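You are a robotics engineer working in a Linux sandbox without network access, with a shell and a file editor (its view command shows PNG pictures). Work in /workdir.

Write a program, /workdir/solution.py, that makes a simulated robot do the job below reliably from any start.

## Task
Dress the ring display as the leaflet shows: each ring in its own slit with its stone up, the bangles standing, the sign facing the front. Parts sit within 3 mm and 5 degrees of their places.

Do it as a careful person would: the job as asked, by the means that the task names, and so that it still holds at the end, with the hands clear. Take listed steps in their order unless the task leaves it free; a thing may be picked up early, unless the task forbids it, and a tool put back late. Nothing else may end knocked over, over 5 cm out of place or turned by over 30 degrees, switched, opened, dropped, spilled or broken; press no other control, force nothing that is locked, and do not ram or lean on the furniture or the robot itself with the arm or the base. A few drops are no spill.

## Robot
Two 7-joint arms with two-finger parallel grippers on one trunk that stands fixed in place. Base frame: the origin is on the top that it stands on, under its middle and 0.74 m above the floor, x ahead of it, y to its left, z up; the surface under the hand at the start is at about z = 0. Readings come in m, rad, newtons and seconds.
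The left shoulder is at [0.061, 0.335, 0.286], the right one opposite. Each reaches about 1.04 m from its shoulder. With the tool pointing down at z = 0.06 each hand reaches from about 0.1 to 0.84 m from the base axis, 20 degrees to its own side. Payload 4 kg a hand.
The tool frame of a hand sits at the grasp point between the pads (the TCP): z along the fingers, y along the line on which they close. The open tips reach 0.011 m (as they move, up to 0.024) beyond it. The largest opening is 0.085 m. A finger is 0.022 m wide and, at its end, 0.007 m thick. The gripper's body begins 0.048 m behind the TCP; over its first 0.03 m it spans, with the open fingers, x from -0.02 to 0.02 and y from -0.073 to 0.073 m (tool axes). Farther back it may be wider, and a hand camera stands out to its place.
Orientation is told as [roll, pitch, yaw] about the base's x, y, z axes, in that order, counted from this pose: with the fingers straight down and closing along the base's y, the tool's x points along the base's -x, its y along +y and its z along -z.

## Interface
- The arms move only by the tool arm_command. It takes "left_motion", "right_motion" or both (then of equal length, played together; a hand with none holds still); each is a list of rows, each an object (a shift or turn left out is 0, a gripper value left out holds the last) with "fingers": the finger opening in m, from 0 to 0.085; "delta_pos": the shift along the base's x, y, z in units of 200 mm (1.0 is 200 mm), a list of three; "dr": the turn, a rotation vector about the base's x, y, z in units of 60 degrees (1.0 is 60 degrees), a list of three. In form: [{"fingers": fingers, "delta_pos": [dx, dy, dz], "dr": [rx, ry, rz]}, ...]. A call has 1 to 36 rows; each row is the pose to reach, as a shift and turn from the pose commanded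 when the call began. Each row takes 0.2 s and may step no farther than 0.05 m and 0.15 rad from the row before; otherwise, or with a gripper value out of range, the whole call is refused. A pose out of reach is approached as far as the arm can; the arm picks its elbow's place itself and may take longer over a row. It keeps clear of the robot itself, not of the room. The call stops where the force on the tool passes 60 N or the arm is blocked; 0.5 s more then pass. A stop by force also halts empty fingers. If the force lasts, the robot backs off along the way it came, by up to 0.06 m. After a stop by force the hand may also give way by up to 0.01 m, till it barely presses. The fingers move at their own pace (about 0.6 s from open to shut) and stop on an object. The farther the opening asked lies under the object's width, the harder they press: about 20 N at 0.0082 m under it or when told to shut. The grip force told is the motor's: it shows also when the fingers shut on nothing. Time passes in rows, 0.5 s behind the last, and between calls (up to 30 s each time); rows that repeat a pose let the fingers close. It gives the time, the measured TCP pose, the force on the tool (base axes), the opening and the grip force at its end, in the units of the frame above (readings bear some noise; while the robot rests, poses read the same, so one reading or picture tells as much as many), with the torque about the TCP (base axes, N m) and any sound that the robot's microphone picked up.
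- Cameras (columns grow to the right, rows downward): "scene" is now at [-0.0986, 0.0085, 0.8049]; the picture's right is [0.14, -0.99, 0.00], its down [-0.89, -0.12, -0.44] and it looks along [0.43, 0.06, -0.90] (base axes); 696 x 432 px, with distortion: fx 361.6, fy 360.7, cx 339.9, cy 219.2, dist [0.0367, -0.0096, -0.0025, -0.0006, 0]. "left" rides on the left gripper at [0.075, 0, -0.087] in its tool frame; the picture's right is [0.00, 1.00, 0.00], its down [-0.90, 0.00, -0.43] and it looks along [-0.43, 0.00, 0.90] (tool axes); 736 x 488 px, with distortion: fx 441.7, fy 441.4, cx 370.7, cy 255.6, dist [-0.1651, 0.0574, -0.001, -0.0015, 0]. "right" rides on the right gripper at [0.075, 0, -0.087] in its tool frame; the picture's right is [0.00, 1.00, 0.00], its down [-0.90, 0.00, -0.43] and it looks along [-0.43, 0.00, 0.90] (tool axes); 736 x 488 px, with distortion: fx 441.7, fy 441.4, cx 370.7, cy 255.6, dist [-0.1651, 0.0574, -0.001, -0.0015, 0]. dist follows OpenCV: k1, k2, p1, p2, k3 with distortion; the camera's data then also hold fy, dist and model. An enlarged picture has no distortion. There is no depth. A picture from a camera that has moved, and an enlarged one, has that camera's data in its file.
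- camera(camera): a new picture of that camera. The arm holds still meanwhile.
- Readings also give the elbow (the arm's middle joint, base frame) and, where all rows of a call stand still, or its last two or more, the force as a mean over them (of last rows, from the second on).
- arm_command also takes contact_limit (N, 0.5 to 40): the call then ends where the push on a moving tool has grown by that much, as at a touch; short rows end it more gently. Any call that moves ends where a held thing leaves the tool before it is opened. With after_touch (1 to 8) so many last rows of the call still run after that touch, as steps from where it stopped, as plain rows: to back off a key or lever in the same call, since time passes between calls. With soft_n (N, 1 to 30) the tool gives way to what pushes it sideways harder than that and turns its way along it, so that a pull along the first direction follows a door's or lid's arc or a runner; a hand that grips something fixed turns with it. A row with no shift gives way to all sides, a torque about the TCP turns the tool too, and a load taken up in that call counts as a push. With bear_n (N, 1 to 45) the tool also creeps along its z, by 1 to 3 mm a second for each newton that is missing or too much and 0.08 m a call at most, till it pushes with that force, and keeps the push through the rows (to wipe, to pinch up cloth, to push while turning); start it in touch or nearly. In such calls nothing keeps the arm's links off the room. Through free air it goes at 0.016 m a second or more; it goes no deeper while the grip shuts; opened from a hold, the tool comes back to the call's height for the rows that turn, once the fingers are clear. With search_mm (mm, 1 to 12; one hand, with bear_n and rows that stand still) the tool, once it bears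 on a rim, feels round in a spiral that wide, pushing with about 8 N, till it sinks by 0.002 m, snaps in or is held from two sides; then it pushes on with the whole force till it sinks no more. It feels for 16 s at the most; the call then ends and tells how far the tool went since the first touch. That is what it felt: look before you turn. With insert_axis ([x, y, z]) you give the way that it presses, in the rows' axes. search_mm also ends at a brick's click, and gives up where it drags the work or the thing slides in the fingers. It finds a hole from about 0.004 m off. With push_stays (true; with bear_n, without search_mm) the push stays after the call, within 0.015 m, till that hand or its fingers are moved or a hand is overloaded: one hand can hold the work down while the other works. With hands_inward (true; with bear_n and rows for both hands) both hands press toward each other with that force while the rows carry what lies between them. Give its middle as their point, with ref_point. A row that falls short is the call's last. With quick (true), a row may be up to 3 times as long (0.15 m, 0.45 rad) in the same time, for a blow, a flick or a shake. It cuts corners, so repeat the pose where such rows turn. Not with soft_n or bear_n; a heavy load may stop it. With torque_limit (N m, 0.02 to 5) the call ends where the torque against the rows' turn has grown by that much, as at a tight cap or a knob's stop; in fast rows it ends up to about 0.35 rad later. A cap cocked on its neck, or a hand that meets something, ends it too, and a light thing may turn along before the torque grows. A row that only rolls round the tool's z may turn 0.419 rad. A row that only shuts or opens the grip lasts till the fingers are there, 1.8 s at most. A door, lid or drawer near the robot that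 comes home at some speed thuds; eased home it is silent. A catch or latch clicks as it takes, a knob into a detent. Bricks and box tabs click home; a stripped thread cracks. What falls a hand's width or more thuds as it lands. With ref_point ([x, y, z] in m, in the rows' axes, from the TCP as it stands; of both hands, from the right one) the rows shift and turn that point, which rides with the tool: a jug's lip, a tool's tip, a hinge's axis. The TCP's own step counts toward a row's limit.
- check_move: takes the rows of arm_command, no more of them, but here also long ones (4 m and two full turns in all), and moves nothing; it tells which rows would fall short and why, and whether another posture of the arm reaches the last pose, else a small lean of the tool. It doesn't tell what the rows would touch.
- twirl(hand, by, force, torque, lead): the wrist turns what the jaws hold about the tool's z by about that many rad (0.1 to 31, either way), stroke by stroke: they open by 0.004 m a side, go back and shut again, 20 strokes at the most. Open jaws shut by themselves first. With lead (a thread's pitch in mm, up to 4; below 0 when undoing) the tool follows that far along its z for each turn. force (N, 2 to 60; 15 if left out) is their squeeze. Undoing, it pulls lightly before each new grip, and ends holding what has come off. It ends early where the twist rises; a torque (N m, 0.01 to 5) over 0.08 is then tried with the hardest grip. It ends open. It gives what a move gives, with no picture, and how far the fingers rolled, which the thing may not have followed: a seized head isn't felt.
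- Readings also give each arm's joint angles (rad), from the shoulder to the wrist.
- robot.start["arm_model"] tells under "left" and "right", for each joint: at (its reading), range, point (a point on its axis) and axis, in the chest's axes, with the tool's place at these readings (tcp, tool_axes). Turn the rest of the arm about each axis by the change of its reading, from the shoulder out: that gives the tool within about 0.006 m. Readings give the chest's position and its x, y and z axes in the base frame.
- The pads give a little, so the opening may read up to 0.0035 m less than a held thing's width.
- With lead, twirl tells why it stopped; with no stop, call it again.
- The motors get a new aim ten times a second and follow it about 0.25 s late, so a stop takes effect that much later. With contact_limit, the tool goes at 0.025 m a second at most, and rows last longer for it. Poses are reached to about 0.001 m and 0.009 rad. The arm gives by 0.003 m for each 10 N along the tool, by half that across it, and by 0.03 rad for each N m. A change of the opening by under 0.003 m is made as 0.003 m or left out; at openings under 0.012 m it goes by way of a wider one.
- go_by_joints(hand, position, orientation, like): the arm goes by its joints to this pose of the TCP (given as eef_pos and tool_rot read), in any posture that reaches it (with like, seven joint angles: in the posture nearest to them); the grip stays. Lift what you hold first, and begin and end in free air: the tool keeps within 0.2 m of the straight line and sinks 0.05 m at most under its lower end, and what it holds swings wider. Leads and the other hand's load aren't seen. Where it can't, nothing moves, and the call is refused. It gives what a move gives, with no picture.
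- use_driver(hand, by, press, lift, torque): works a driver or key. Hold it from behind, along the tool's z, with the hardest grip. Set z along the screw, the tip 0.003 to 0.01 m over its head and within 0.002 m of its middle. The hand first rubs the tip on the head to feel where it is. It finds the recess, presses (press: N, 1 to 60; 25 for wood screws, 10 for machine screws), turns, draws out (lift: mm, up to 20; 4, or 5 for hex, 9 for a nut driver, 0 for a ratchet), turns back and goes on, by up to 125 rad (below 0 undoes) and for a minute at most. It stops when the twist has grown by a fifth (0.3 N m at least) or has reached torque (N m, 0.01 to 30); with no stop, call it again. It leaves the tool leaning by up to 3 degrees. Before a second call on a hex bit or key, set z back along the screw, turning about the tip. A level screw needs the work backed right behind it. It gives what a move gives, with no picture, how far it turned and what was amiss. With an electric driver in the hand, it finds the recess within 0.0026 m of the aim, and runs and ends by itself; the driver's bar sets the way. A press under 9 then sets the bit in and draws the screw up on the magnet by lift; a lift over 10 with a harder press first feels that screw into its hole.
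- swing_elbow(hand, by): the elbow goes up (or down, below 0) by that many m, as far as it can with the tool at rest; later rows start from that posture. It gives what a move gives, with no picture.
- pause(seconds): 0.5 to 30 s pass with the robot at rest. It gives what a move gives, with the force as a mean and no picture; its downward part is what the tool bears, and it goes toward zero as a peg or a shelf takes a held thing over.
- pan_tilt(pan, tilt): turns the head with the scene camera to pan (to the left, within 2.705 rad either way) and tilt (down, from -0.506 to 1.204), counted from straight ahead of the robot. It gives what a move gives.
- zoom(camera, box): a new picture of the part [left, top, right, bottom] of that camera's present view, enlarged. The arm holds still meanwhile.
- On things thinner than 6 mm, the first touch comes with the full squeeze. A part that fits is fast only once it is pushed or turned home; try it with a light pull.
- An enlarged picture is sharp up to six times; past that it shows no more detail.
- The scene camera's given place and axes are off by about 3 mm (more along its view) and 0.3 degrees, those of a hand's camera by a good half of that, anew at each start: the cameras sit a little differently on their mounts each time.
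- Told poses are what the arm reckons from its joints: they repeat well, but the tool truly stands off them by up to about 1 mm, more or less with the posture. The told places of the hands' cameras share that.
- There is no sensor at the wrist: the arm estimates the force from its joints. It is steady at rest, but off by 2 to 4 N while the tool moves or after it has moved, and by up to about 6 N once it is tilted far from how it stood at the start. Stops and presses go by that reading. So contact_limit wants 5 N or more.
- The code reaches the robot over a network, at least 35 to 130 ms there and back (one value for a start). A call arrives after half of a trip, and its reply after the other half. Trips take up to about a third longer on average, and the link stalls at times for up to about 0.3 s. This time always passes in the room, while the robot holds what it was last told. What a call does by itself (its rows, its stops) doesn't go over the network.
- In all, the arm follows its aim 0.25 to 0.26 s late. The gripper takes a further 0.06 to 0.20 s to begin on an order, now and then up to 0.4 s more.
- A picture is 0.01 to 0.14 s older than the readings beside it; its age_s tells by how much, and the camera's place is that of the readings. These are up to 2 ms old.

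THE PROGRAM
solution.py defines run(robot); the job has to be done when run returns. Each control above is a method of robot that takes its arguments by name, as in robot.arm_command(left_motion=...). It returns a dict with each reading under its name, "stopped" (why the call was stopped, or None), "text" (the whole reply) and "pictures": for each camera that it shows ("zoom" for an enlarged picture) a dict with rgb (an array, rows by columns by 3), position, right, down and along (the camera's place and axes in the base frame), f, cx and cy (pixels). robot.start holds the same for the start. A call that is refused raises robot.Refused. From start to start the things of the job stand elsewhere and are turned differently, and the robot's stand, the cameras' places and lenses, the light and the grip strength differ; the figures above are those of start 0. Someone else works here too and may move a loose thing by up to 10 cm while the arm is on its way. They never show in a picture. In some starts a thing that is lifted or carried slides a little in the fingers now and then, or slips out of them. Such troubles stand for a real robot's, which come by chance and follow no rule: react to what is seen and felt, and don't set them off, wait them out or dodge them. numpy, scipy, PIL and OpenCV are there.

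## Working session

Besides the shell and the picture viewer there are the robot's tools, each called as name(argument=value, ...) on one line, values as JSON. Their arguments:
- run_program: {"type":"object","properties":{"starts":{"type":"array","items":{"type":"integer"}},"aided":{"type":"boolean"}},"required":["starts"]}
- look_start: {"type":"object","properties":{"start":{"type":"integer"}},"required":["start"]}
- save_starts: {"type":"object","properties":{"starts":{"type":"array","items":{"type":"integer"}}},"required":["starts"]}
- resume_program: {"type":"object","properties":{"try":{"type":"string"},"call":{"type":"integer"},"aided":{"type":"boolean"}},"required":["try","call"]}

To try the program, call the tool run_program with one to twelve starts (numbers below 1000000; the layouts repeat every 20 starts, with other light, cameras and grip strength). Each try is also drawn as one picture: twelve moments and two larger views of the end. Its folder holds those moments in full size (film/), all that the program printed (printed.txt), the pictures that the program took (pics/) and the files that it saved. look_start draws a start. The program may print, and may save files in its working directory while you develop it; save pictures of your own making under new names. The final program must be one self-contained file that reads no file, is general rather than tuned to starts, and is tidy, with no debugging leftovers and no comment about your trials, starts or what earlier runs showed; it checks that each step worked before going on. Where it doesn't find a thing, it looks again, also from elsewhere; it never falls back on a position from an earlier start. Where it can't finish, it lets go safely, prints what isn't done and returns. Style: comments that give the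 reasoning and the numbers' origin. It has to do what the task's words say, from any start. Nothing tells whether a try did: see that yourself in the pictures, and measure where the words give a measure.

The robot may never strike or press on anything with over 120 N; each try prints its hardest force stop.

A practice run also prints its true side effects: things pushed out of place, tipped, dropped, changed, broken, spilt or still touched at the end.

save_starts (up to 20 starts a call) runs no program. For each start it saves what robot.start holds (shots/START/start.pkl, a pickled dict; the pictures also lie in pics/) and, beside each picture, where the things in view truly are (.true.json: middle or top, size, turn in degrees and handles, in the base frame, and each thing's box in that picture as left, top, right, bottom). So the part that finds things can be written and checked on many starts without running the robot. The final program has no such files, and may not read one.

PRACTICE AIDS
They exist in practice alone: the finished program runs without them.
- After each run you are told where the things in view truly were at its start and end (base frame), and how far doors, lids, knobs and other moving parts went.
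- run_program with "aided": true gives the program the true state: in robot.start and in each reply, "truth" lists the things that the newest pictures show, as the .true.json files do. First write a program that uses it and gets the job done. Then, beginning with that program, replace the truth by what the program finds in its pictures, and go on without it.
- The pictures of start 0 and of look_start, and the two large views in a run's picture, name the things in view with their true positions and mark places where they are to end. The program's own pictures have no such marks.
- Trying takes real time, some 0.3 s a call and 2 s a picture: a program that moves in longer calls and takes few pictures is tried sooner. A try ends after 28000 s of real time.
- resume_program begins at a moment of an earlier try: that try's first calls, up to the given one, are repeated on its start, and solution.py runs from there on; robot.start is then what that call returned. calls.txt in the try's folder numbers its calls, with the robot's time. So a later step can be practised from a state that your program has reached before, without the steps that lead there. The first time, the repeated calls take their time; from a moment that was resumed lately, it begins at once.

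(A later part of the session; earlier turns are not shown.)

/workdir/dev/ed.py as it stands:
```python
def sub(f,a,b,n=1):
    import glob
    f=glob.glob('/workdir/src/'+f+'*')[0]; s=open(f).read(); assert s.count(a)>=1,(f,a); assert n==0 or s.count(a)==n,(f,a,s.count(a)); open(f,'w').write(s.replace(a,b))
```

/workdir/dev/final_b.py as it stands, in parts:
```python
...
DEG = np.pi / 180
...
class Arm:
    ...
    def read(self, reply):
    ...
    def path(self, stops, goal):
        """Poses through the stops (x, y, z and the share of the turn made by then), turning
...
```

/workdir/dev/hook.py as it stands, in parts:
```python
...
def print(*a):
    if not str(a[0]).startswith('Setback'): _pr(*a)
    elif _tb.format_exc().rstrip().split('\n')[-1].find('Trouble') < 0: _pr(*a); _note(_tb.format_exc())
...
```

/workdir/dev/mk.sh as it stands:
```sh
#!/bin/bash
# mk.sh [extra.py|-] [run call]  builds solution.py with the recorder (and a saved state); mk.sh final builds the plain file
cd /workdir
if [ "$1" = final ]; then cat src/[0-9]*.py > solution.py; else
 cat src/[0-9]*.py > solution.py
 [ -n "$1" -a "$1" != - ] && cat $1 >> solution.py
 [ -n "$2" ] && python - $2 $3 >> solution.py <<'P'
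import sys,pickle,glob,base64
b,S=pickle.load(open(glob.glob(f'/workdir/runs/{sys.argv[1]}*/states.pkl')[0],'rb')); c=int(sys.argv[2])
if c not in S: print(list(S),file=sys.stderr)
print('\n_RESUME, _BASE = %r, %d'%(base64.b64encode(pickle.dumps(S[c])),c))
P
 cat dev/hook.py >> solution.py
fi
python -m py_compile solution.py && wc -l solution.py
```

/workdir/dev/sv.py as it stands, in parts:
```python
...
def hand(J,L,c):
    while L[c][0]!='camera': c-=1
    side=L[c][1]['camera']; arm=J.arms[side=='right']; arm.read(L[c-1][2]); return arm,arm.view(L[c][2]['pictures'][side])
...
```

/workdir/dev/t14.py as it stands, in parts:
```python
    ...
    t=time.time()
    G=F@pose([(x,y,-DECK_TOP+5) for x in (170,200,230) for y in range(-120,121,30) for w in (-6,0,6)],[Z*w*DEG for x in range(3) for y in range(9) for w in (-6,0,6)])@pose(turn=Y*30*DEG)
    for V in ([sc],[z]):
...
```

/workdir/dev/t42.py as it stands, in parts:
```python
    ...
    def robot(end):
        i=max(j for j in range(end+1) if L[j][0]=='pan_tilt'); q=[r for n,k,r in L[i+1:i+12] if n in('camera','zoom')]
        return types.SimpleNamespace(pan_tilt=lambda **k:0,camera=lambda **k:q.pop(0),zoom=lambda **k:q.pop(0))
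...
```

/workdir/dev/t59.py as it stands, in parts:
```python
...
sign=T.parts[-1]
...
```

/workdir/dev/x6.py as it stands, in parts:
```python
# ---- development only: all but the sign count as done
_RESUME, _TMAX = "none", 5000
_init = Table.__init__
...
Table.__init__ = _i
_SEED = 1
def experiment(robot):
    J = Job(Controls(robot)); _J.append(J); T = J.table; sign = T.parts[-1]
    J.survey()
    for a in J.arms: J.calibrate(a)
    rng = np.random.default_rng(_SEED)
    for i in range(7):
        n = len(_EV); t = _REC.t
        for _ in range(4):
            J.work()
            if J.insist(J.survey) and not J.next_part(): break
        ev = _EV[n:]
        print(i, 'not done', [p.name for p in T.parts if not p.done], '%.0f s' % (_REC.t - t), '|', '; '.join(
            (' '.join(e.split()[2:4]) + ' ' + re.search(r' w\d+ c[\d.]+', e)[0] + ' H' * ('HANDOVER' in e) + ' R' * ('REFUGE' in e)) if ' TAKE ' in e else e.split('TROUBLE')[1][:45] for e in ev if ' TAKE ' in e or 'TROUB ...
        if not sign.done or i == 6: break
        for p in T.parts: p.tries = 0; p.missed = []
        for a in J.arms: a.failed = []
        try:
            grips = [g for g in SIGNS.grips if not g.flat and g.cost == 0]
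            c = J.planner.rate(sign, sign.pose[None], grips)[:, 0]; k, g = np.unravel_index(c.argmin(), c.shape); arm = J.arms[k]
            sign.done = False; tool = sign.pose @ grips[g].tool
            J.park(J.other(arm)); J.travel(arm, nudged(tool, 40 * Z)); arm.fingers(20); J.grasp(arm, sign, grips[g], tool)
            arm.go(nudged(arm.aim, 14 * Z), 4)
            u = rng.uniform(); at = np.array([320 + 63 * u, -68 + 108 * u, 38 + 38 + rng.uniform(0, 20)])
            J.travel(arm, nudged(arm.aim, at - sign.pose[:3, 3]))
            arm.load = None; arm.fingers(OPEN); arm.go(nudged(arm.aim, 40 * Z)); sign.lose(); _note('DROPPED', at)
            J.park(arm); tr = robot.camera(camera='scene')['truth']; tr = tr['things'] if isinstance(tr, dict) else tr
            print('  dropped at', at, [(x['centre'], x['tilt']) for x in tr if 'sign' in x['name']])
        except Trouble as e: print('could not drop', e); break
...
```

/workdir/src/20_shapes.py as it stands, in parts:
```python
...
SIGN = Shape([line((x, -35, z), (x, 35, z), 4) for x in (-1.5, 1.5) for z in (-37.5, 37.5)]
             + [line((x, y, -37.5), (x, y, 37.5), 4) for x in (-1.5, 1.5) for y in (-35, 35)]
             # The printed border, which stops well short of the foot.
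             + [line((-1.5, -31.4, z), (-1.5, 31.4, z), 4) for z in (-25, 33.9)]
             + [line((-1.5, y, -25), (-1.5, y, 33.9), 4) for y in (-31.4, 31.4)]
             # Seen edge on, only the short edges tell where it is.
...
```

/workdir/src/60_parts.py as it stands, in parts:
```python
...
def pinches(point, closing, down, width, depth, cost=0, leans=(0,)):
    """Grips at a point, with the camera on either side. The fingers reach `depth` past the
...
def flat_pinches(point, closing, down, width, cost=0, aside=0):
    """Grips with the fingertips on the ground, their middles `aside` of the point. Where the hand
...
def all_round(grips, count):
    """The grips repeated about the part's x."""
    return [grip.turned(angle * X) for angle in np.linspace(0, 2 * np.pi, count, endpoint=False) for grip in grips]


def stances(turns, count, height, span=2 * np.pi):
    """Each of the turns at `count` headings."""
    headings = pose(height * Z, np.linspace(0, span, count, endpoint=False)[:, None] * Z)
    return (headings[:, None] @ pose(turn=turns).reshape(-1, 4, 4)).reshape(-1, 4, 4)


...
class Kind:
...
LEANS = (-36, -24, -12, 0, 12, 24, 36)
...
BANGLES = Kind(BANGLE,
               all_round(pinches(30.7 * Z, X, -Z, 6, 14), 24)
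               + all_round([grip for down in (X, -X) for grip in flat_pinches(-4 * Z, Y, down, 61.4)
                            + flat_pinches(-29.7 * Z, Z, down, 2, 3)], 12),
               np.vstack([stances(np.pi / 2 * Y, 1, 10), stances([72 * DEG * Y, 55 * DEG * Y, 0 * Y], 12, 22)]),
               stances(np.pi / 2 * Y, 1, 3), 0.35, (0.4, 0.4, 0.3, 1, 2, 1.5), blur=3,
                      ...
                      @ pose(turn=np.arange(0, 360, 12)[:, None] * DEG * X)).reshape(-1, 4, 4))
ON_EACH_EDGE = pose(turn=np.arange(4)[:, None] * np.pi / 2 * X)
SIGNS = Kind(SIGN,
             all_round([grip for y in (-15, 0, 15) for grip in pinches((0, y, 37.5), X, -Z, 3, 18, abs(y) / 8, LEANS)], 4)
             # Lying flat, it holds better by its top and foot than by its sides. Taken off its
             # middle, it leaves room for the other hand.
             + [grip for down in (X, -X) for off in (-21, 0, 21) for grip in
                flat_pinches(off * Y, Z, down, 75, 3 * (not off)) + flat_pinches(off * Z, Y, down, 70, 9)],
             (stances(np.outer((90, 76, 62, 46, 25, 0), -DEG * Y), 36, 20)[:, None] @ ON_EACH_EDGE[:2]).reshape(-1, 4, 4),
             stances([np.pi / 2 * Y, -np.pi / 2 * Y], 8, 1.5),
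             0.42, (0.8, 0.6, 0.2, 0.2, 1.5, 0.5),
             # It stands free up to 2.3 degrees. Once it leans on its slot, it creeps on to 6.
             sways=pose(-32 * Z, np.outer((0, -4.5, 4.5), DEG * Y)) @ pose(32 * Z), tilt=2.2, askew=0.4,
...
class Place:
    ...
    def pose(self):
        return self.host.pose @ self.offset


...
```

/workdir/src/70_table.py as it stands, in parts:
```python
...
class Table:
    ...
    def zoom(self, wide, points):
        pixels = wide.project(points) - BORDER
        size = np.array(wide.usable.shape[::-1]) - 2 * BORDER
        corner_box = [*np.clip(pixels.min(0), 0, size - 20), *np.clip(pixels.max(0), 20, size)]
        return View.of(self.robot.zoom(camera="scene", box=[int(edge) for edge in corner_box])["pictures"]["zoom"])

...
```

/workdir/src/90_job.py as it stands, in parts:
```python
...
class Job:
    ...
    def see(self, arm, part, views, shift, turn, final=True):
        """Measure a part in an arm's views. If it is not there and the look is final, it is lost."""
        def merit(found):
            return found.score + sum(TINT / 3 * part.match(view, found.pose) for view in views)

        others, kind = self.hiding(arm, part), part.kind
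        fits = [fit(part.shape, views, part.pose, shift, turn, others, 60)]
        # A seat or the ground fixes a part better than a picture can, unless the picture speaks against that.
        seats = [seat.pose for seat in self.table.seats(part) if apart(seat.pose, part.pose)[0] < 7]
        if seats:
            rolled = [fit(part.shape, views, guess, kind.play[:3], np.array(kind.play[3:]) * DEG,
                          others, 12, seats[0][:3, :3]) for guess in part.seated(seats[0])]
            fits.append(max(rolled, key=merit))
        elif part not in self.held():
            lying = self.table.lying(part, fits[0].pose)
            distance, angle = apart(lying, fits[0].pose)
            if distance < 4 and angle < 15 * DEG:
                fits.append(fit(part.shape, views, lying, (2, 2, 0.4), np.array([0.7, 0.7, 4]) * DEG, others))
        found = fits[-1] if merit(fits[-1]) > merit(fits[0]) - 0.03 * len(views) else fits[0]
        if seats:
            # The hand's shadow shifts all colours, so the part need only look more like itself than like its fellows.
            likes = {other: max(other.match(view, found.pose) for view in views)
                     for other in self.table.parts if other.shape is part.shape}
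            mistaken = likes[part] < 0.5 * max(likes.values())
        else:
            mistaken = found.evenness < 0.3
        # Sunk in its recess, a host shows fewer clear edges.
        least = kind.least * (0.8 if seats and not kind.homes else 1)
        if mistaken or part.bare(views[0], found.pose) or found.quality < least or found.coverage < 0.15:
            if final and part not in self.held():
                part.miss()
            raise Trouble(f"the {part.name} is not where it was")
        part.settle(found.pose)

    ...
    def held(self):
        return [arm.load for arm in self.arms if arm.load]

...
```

View /workdir/v/a.png

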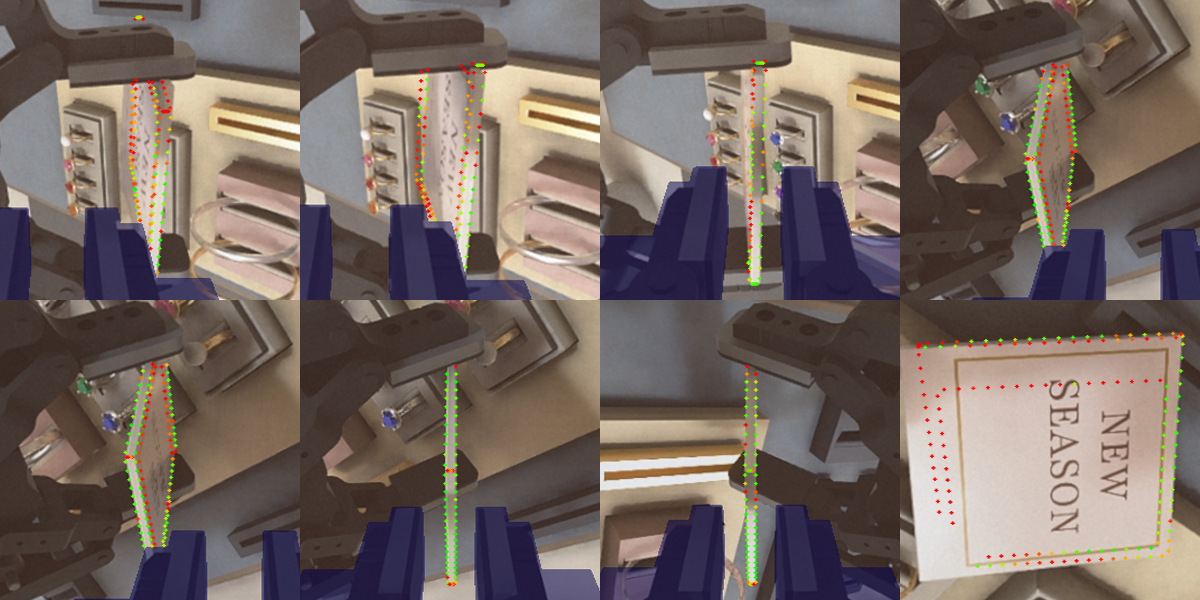

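```bash
cd /workdir && python - <<'E'
import sys; sys.path.insert(0,'dev')
from ed import sub
sub('90', """        if seats:
            # The hand's shadow""", """        # A flat part in the other hand is seen edge on, and half hidden.
        edge_on = kind in (SIGNS, BANGLES) and part in self.held()
        if seats:
            # The hand's shadow""")
sub('90', "mistaken = found.evenness < 0.3\n", "mistaken = found.evenness < 0.3 and not edge_on\n")
sub('90', "(0.8 if seats and not kind.homes else 1)", "(0.8 if edge_on or seats and not kind.homes else 1)")
s=open('src/60_parts.py').read()
a=s.index('ON_EACH_EDGE = '); b=s.index('             stances([np.pi / 2 * Y, -np.pi')
s=s[:a]+'''ON_EACH_EDGE = pose(turn=np.arange(4)[:, None] * np.pi / 2 * X)
CARD_LEANS = stances(np.outer((90, 76, 62, 46, 25, 0), -DEG * Y), 36, 20)
SIGNS = Kind(SIGN,
             all_round([grip for y in (-15, 0, 15)
                        for grip in pinches((0, y, 37.5), X, -Z, 3, 18, abs(y) / 8, LEANS)], 4)
             # Lying flat, it holds better by its top and foot than by its sides. Taken off its
             # middle, it leaves room for the other hand.
             + [grip for down in (X, -X) for off in (-21, 0, 21) for grip in
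                flat_pinches(off * Y, Z, down, 75, 3 * (not off)) + flat_pinches(off * Z, Y, down, 70, 9)],
             np.vstack([CARD_LEANS, CARD_LEANS @ ON_EACH_EDGE[1]]),
'''+s[b:]
open('src/60_parts.py','w').write(s)
s=open('dev/x6.py').read().replace('_SEED = 1','_SEED = 2').replace("_TMAX = \"none\", 5000","_TMAX = \"none\", 9000").replace('range(7)','range(9)').replace('i == 6','i == 8')
s=s.replace("        if not sign.done or i == 8: break","        tr = robot.zoom(camera='scene', box=[300, 130, 460, 230])['truth']; tr = tr['things'] if isinstance(tr, dict) else tr; print('    true', [(x['centre'], x['tilt'], x.get('turn')) for x in tr if 'sign' in x['name']])\n        if not sign.done or i == 8: break")
s=s.replace("e.split('TROUBLE')[1][:45]","e.split('TROUBLE')[1].replace('the ', '').replace('sign ', '')[:22]")
open('dev/x6.py','w').write(s)
E
awk 'length>120{print FILENAME": "FNR}' src/*.py; (cd dev; python t59.py | tail -14 | cut -c1-130); dev/mk.sh dev/x6.py
```

```text
(330, 343, 10, 0, 1, (0, 0, 0)) r w75 at [21. -0.] lean 15 c3.0 C26 HAND y-17 c1.9 at [360.  70.  90.] 0.3s
(391, -27, 17, 10, 1, (9, 0, 0)) r w70 at [-1. 21.] lean 0 c9.7 C30 HAND y0 c0.0 at [360.  70. 160.] 0.2s
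(391, -27, 17, 100, 1, (9, 0, 0)) r w75 at [-21.  -1.] lean 0 c1.2 C25 HAND y17 c1.9 at [360. -70.  90.] 0.3s
(391, -27, 17, 190, -1, (9, 0, 0)) r w70 at [ 1. 21.] lean 0 c9.7 C30 HAND y0 c0.0 at [360.  70. 120.] 0.2s
(390, -80, 10, 0, 1, (0, 0, 0)) r w70 at [0. 0.] lean 0 c12.0 C30 HAND y0 c0.0 at [360.  70. 200.] 0.2s
(390, -80, 10, 90, 1, (0, 0, 0)) r w75 at [21.  0.] lean 0 c3.0 C23 HAND y-15 c1.9 at [360.  70.  90.] 0.2s
(395, -80, 10, 35, 1, (0, 0, 0)) l w75 at [-21.   0.] lean 0 c3.0 C23 HAND y15 c1.9 at [360. -70.  90.] 0.3s
(345, 30, 25.6, 0, 1, (0, 0, 0)) r w70 at [  0. -21.] lean 0 c12.0 C30 HAND y0 c0.0 at [360.  70. 200.] 0.2s
(345, 30, 25.6, 90, 1, (0, 0, 0)) r w75 at [-21.  -0.] lean 15 c3.0 C22 HAND y15 c1.9 at [360. -70.  90.] 0.3s
(365, 30, 25.6, 40, 1, (0, 0, 0)) l w75 at [21.  0.] lean 0 c3.0 C24 HAND y-15 c1.9 at [360.  70.  90.] 0.2s
(450, 250, 1.5, 20, 1, (0, 0, 0)) l w75 at [-21.   0.] lean 0 c3.0 C27 HAND y15 c1.9 at [360. -70.  90.] 0.2s
(420, -60, 7, 0, 1, (0, 8, 0)) l w70 at [ 0. 21.] lean 0 c9.0 C29 HAND y0 c0.0 at [360.   0.  90.] 0.3s
(420, -60, 7, 90, 1, (0, 8, 0)) l w75 at [-21.   0.] lean 0 c0.0 C22 HAND y17 c1.9 at [360.   0.  90.] 0.2s
(420, -60, 7, 40, 1, (0, 8, 0)) l w75 at [21. -0.] lean 0 c4.5 C24 HAND y-15 c1.9 at [360.  70.  90.] 0.1s
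2176 solution.py
```

resume_program(try="runs/035_start130", call=669, aided=true)

```text
start 130: the program ran to its end; ended at 6652 s after 2578 calls; force stops 0; side effects: none; picture: runs/041_start130/film.png
truly, at the start (base frame, m): empty ring frame middle [0.163, 0.175, 0.018], turned -97.0 degrees; slotted ring pad middle [0.396, 0.19, 0.018], turned -14.0 degrees; empty ring frame middle [0.357, 0.369, 0.016], turned 134.0 degrees; slotted ring pad middle [0.235, 0.344, 0.018], turned 164.0 degrees; white pearl cocktail ring middle [0.219, -0.25, 0.03], turned -90.0 degrees; pink cocktail ring middle [0.191, -0.185, 0.029], turned -90.0 degrees; red cocktail ring middle [0.275, -0.25, 0.029], turned -90.0 degrees; orange cocktail ring middle [0.247, -0.185, 0.029], turned -90.0 degrees; blue cocktail ring middle [0.191, -0.25, 0.029], turned -90.0 degrees; green cocktail ring middle [0.275, -0.185, 0.029], turned -90.0 degrees; purple cocktail ring middle [0.247, -0.25, 0.029], turned -90.0 degrees; black cocktail ring middle [0.219, -0.185, 0.029], turned -90.0 degrees; slotted bangle block middle [0.364, -0.294, 0.022], turned 1.0 degrees; round gold display bangle middle [0.369, -0.205, 0.045], turned -90.0 degrees; round silver display bangle middle [0.331, -0.205, 0.045], turned -90.0 degrees; new season sign middle [0.385, 0.04, 0.047], turned -90.0 degrees
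truly, at the end (base frame, m): empty ring frame middle [0.274, 0.085, 0.03], turned 91.0 degrees; slotted ring pad middle [0.274, 0.085, 0.033], turned 91.0 degrees; empty ring frame middle [0.275, 0.018, 0.03], turned 91.0 degrees; slotted ring pad middle [0.276, 0.018, 0.033], turned 91.0 degrees; white pearl cocktail ring middle [0.306, 0.085, 0.047], turned 91.0 degrees; pink cocktail ring middle [0.284, 0.085, 0.046], turned 91.0 degrees; red cocktail ring middle [0.263, 0.085, 0.046], turned 91.0 degrees; orange cocktail ring middle [0.184, 0.035, 0.013], turned -52.0 degrees; blue cocktail ring middle [0.307, 0.018, 0.046], turned 91.0 degrees; green cocktail ring middle [0.286, 0.018, 0.046], turned 91.0 degrees; purple cocktail ring middle [0.265, 0.017, 0.046], turned 91.0 degrees; black cocktail ring middle [0.244, 0.017, 0.046], turned -89.0 degrees; slotted bangle block middle [0.276, -0.066, 0.033], turned 91.0 degrees; round gold display bangle middle [0.261, -0.067, 0.064], turned -89.0 degrees; round silver display bangle middle [0.29, -0.066, 0.064], turned -89.0 degrees; new season sign middle [0.307, -0.07, 0.06], turned -89.0 degrees
.5 H;  no room or no reach f; TAKE sign  w70 c9.0 H
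    true [([0.32, -0.068, 0.064], 180, None)]
  dropped at [337.3 -38.3  89.1] [([0.347, -0.041, 0.028], 118)]
5 not done ['pad', 'orange ring', 'red ring', 'pink ring', 'pearl ring', 'black ring', 'block', 'gold bangle', 'silver bangle', 'sign'] 4616 s | TAKE sign  w3 c0.0;  is not where it was; TAKE sign  w3 c0.0;  is not where it was;  no room for fingers a;  is not where it was; TAKE sign  w75 c4.5 H;  fingers did not shut ; TAKE sign  w75 c4.5 H;  is not where it was; TAKE orange  w12 c0.0;  orange ring is not wh; TAKE orange  w12 c0.0;  orange ring is not wh;  no room for fingers a;  no room for fingers a; TAKE orange  w21 c2.7 R; TAKE orange  w21 c0.0 H;  orange ring is not wh; TAKE orange  w12 c0.0;  orange ring is not wh;  orange ring is not to;  pad is not to be foun;  pad is not to be foun; TAKE black  w21 c0.0 H;  black ring is not whe; TAKE black  w12 c1.0;  black ring is not whe; TAKE black  w12 c4.2;  fingers met something; TAKE black  w12 c4.2;  black ring is not whe; TAKE black  w21 c4.8 R;  black ring is not whe;  black ring is not whe; TAKE black  w12 c21.3;  no way for left arm; TAKE black  w12 c21.3;  no way for left arm; TAKE black  w12 c21.3;  no way for left arm; TAKE black  w12 c21.3;  no way for left arm; TAKE black  w12 c21.3;  no way for left arm; TAKE black  w12 c21.3;  no way for left arm;  block is not to be fo;  block is not to be fo;  is not where it was; TAKE sign  w3 c0.0 H;  is not where it was; TAKE sign  w3 c0.0 H;  is not where it was; TAKE sign  w3 c0.0 H;  is not where it was; TAKE sign  w70 c9.0 H;  no room or no reach f; TAKE sign  w70 c9.0 H;  fingers met something;  pad is not to be foun; TAKE black  w12 c21.3;  no way for left arm; TAKE black  w12 c21.3;  no way for left arm; TAKE black  w12 c21.3;  no way for left arm; TAKE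 black  w12 c21.3;  no way for left arm; TAKE black  w12 c24.3;  no way for left arm; TAKE black  w12 c21.3;  no way for left arm; TAKE black  w12 c24.3;  no way for left arm; TAKE black  w12 c21.3;  no way for left arm; TAKE black  w12 c24.3;  no way for left arm; TAKE black  w12 c21.3;  no way for left arm; TAKE black  w12 c24.3;  no way for left arm; TAKE black  w12 c21.3;  no way for left arm;  block is not to be fo; TAKE sign  w70 c12.3 H;  no room or no reach f; TAKE sign  w70 c9.0 H;  is not where it was; TAKE sign  w3 c0.0;  is not where it was; TAKE sign  w75 c0.0 H;  is not where it was
    true [([0.307, -0.07, 0.06], 23, None)]
```

```bash
cd /workdir; ls; ls runs | tail -12; wc -l src/*; cat runs/041_start130/printed.txt | cut -c1-260 | head -150
```

```text
__pycache__
dev
pics
runs
shots
solution.py
src
start0
v
035_start136
035_start139
035_start144
035_start145
035_start148
035_start154
036_start130
037_start130
038_start130
039_start130
040_start130
041_start130
    44 src/00_head.py
   121 src/10_geometry.py
   157 src/20_shapes.py
   352 src/30_vision.py
    56 src/40_gripper.py
   254 src/50_arm.py
   258 src/60_parts.py
   223 src/70_table.py
   136 src/80_planner.py
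   424 src/90_job.py
  2025 total
0 not done [] 138 s | TAKE sign  w75 c4.5 H;  slipped out of finger; TAKE sign  w75 c4.5 H
    true [([0.319, -0.068, 0.064], 2, None)]
  dropped at [336.5 -39.7  82. ] [([0.352, -0.049, 0.026], 64)]
1 not done [] 113 s | TAKE sign  w70 c12.0 H
    true [([0.32, -0.068, 0.064], 0, None)]
  dropped at [371.3  19.9  77.8] [([0.414, 0.021, 0.014], 109)]
2 not done [] 379 s | TAKE sign  w3 c0.0 H;  is not where it was; TAKE sign  w3 c0.0 H;  is not where it was; TAKE sign  w3 c0.0 H;  is not where it was; TAKE sign  w3 c0.0 H;  is not where it was; TAKE sign  w70 c12.0 H;  is not where it was; TAKE sign  w70 c
    true [([0.32, -0.069, 0.064], 0, None)]
  dropped at [357.8  -3.2  90.6] [([0.411, 0.001, 0.014], 110)]
3 not done [] 202 s | TAKE sign  w75 c4.5 H;  lies otherwise than i; TAKE sign  w75 c4.5 H;  fingers did not shut ; TAKE sign  w75 c4.5 H;  is not where it was; TAKE sign  w75 c4.5 H;  lies otherwise than i; TAKE sign  w70 c9.0 H; TAKE sign  w3 c0.0
    true [([0.321, -0.068, 0.064], 1, None)]
  dropped at [331.8 -47.7  77.1] [([0.376, -0.047, 0.018], 104)]
4 not done [] 138 s | TAKE sign  w70 c12.0 H;  no room or no reach f; TAKE sign  w70 c13.5 H;  no room or no reach f; TAKE sign  w70 c9.0 H
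    true [([0.32, -0.068, 0.064], 180, None)]
  dropped at [337.3 -38.3  89.1] [([0.347, -0.041, 0.028], 118)]
5 not done ['pad', 'orange ring', 'red ring', 'pink ring', 'pearl ring', 'black ring', 'block', 'gold bangle', 'silver bangle', 'sign'] 4616 s | TAKE sign  w3 c0.0;  is not where it was; TAKE sign  w3 c0.0;  is not where it was;  no room for fingers a;  is not
    true [([0.307, -0.07, 0.06], 23, None)]
```

```bash
cd /workdir; cp solution.py dev/last_dev_build.py; cp dev/final_b.py solution.py; cat dev/x6.py; wc -l runs/041_start130/events.txt; ls runs/041_start130 | head
```

```text
# ---- development only: all but the sign count as done
_RESUME, _TMAX = "none", 9000
_init = Table.__init__
def _i(self, robot):
    _init(self, robot)
    self.stand.pose = pose((268, 0, DECK_TOP))
    for p in self.parts[:-1]: p.pose = p.place.pose; p.done = True
Table.__init__ = _i
_SEED = 2
def experiment(robot):
    J = Job(Controls(robot)); _J.append(J); T = J.table; sign = T.parts[-1]
    J.survey()
    for a in J.arms: J.calibrate(a)
    rng = np.random.default_rng(_SEED)
    for i in range(9):
        n = len(_EV); t = _REC.t
        for _ in range(4):
            J.work()
            if J.insist(J.survey) and not J.next_part(): break
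        ev = _EV[n:]
        print(i, 'not done', [p.name for p in T.parts if not p.done], '%.0f s' % (_REC.t - t), '|', '; '.join(
            (' '.join(e.split()[2:4]) + ' ' + re.search(r' w\d+ c[\d.]+', e)[0] + ' H' * ('HANDOVER' in e) + ' R' * ('REFUGE' in e)) if ' TAKE ' in e else e.split('TROUBLE')[1].replace('the ', '').replace('sign ', '')[:22] for e in ev if ' TAKE ' in e or 'TROUBLE' in e))
        tr = robot.zoom(camera='scene', box=[300, 130, 460, 230])['truth']; tr = tr['things'] if isinstance(tr, dict) else tr; print('    true', [(x['centre'], x['tilt'], x.get('turn')) for x in tr if 'sign' in x['name']])
        if not sign.done or i == 8: break
        for p in T.parts: p.tries = 0; p.missed = []
        for a in J.arms: a.failed = []
        try:
            grips = [g for g in SIGNS.grips if not g.flat and g.cost == 0]
            c = J.planner.rate(sign, sign.pose[None], grips)[:, 0]; k, g = np.unravel_index(c.argmin(), c.shape); arm = J.arms[k]
            sign.done = False; tool = sign.pose @ grips[g].tool
            J.park(J.other(arm)); J.travel(arm, nudged(tool, 40 * Z)); arm.fingers(20); J.grasp(arm, sign, grips[g], tool)
            arm.go(nudged(arm.aim, 14 * Z), 4)
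            u = rng.uniform(); at = np.array([320 + 63 * u, -68 + 108 * u, 38 + 38 + rng.uniform(0, 20)])
            J.travel(arm, nudged(arm.aim, at - sign.pose[:3, 3]))
            arm.load = None; arm.fingers(OPEN); arm.go(nudged(arm.aim, 40 * Z)); sign.lose(); _note('DROPPED', at)
            J.park(arm); tr = robot.camera(camera='scene')['truth']; tr = tr['things'] if isinstance(tr, dict) else tr
            print('  dropped at', at, [(x['centre'], x['tilt']) for x in tr if 'sign' in x['name']])
        except Trouble as e: print('could not drop', e); break
import re
878 runs/041_start130/events.txt
calls.txt
events.txt
film
film.png
log.pkls
pics
printed.txt
solution.py
states.pkl
```

```bash
cd /workdir; grep -n "DROPPED" runs/041_start130/events.txt; awk 'NR>=1' runs/041_start130/events.txt | cut -c1-200 | sed -n '1,12p'
```

```text
41: 151 1059.2 DROPPED [336.5 -39.7  82. ]
69: 250 1200.9 DROPPED [371.3  19.9  77.8]
144: 511 1608.7 DROPPED [357.8  -3.2  90.6]
205: 683 1839.9 DROPPED [331.8 -47.7  77.1]
240: 800 2006.5 DROPPED [337.3 -38.3  89.1]
  20  859.0 SURVEY (268.0 0.0 24.1|0.0 0.0 0.0) sign (342.2 251.3 7.9|-112.1 88.7 -116.0)
  27  884.6   calibrate left q0.80 c1.00 s0.49 [ 75.4   1.8 -89.2]
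  27  884.6   anchor left True q0.71 c0.24 s0.10 bias [ 0.  -0.6  0. ]
  37  900.3   calibrate right q0.81 c1.00 s0.51 [ 76.    1.6 -84.7]
  37  900.3   anchor right True q0.69 c0.24 s0.09 bias [-0.3 -0.6 -0.5]
  37  900.3 TAKE sign (342.2 251.3 7.9|-112.1 88.7 -116.0) right w75 c4.5 C22 tool (340.8 230.4 23.9|-0.0 -0.0 -94.0) -> (381.0 -81.4 101.3|45.2 -0.0 0.0) HANDOVER (345.0 -38.6 120.7|45.2 0.8 179.2)
  42  907.5   anchor right True q0.74 c0.09 s0.04 bias [ 0.  -0.4 -0.7]
  42  907.5   see sign (341.2 250.4 9.3|-174.9 89.1 -178.5) *q0.77 c0.73 s0.34 / q0.77 c0.66 s0.31 m0.92  T [341 251  11] tilt 90
  44  909.7   swing  [0.2209, -0.0409, 0.546]
  47  911.9   see sign (341.1 250.4 9.4|-165.7 89.7 -169.2) q0.75 c1.28 s0.58 / *q0.76 c1.26 s0.57 m0.97  T [341 251  11] tilt 90
  50  916.2   grasp gap 74.8 err (-0.3 0.0 -0.6|0.1 -0.0 0.2)
  52  918.8   lose sign q0.75 c1.28 v1.00 / q0.76 c1.26 v1.00
```

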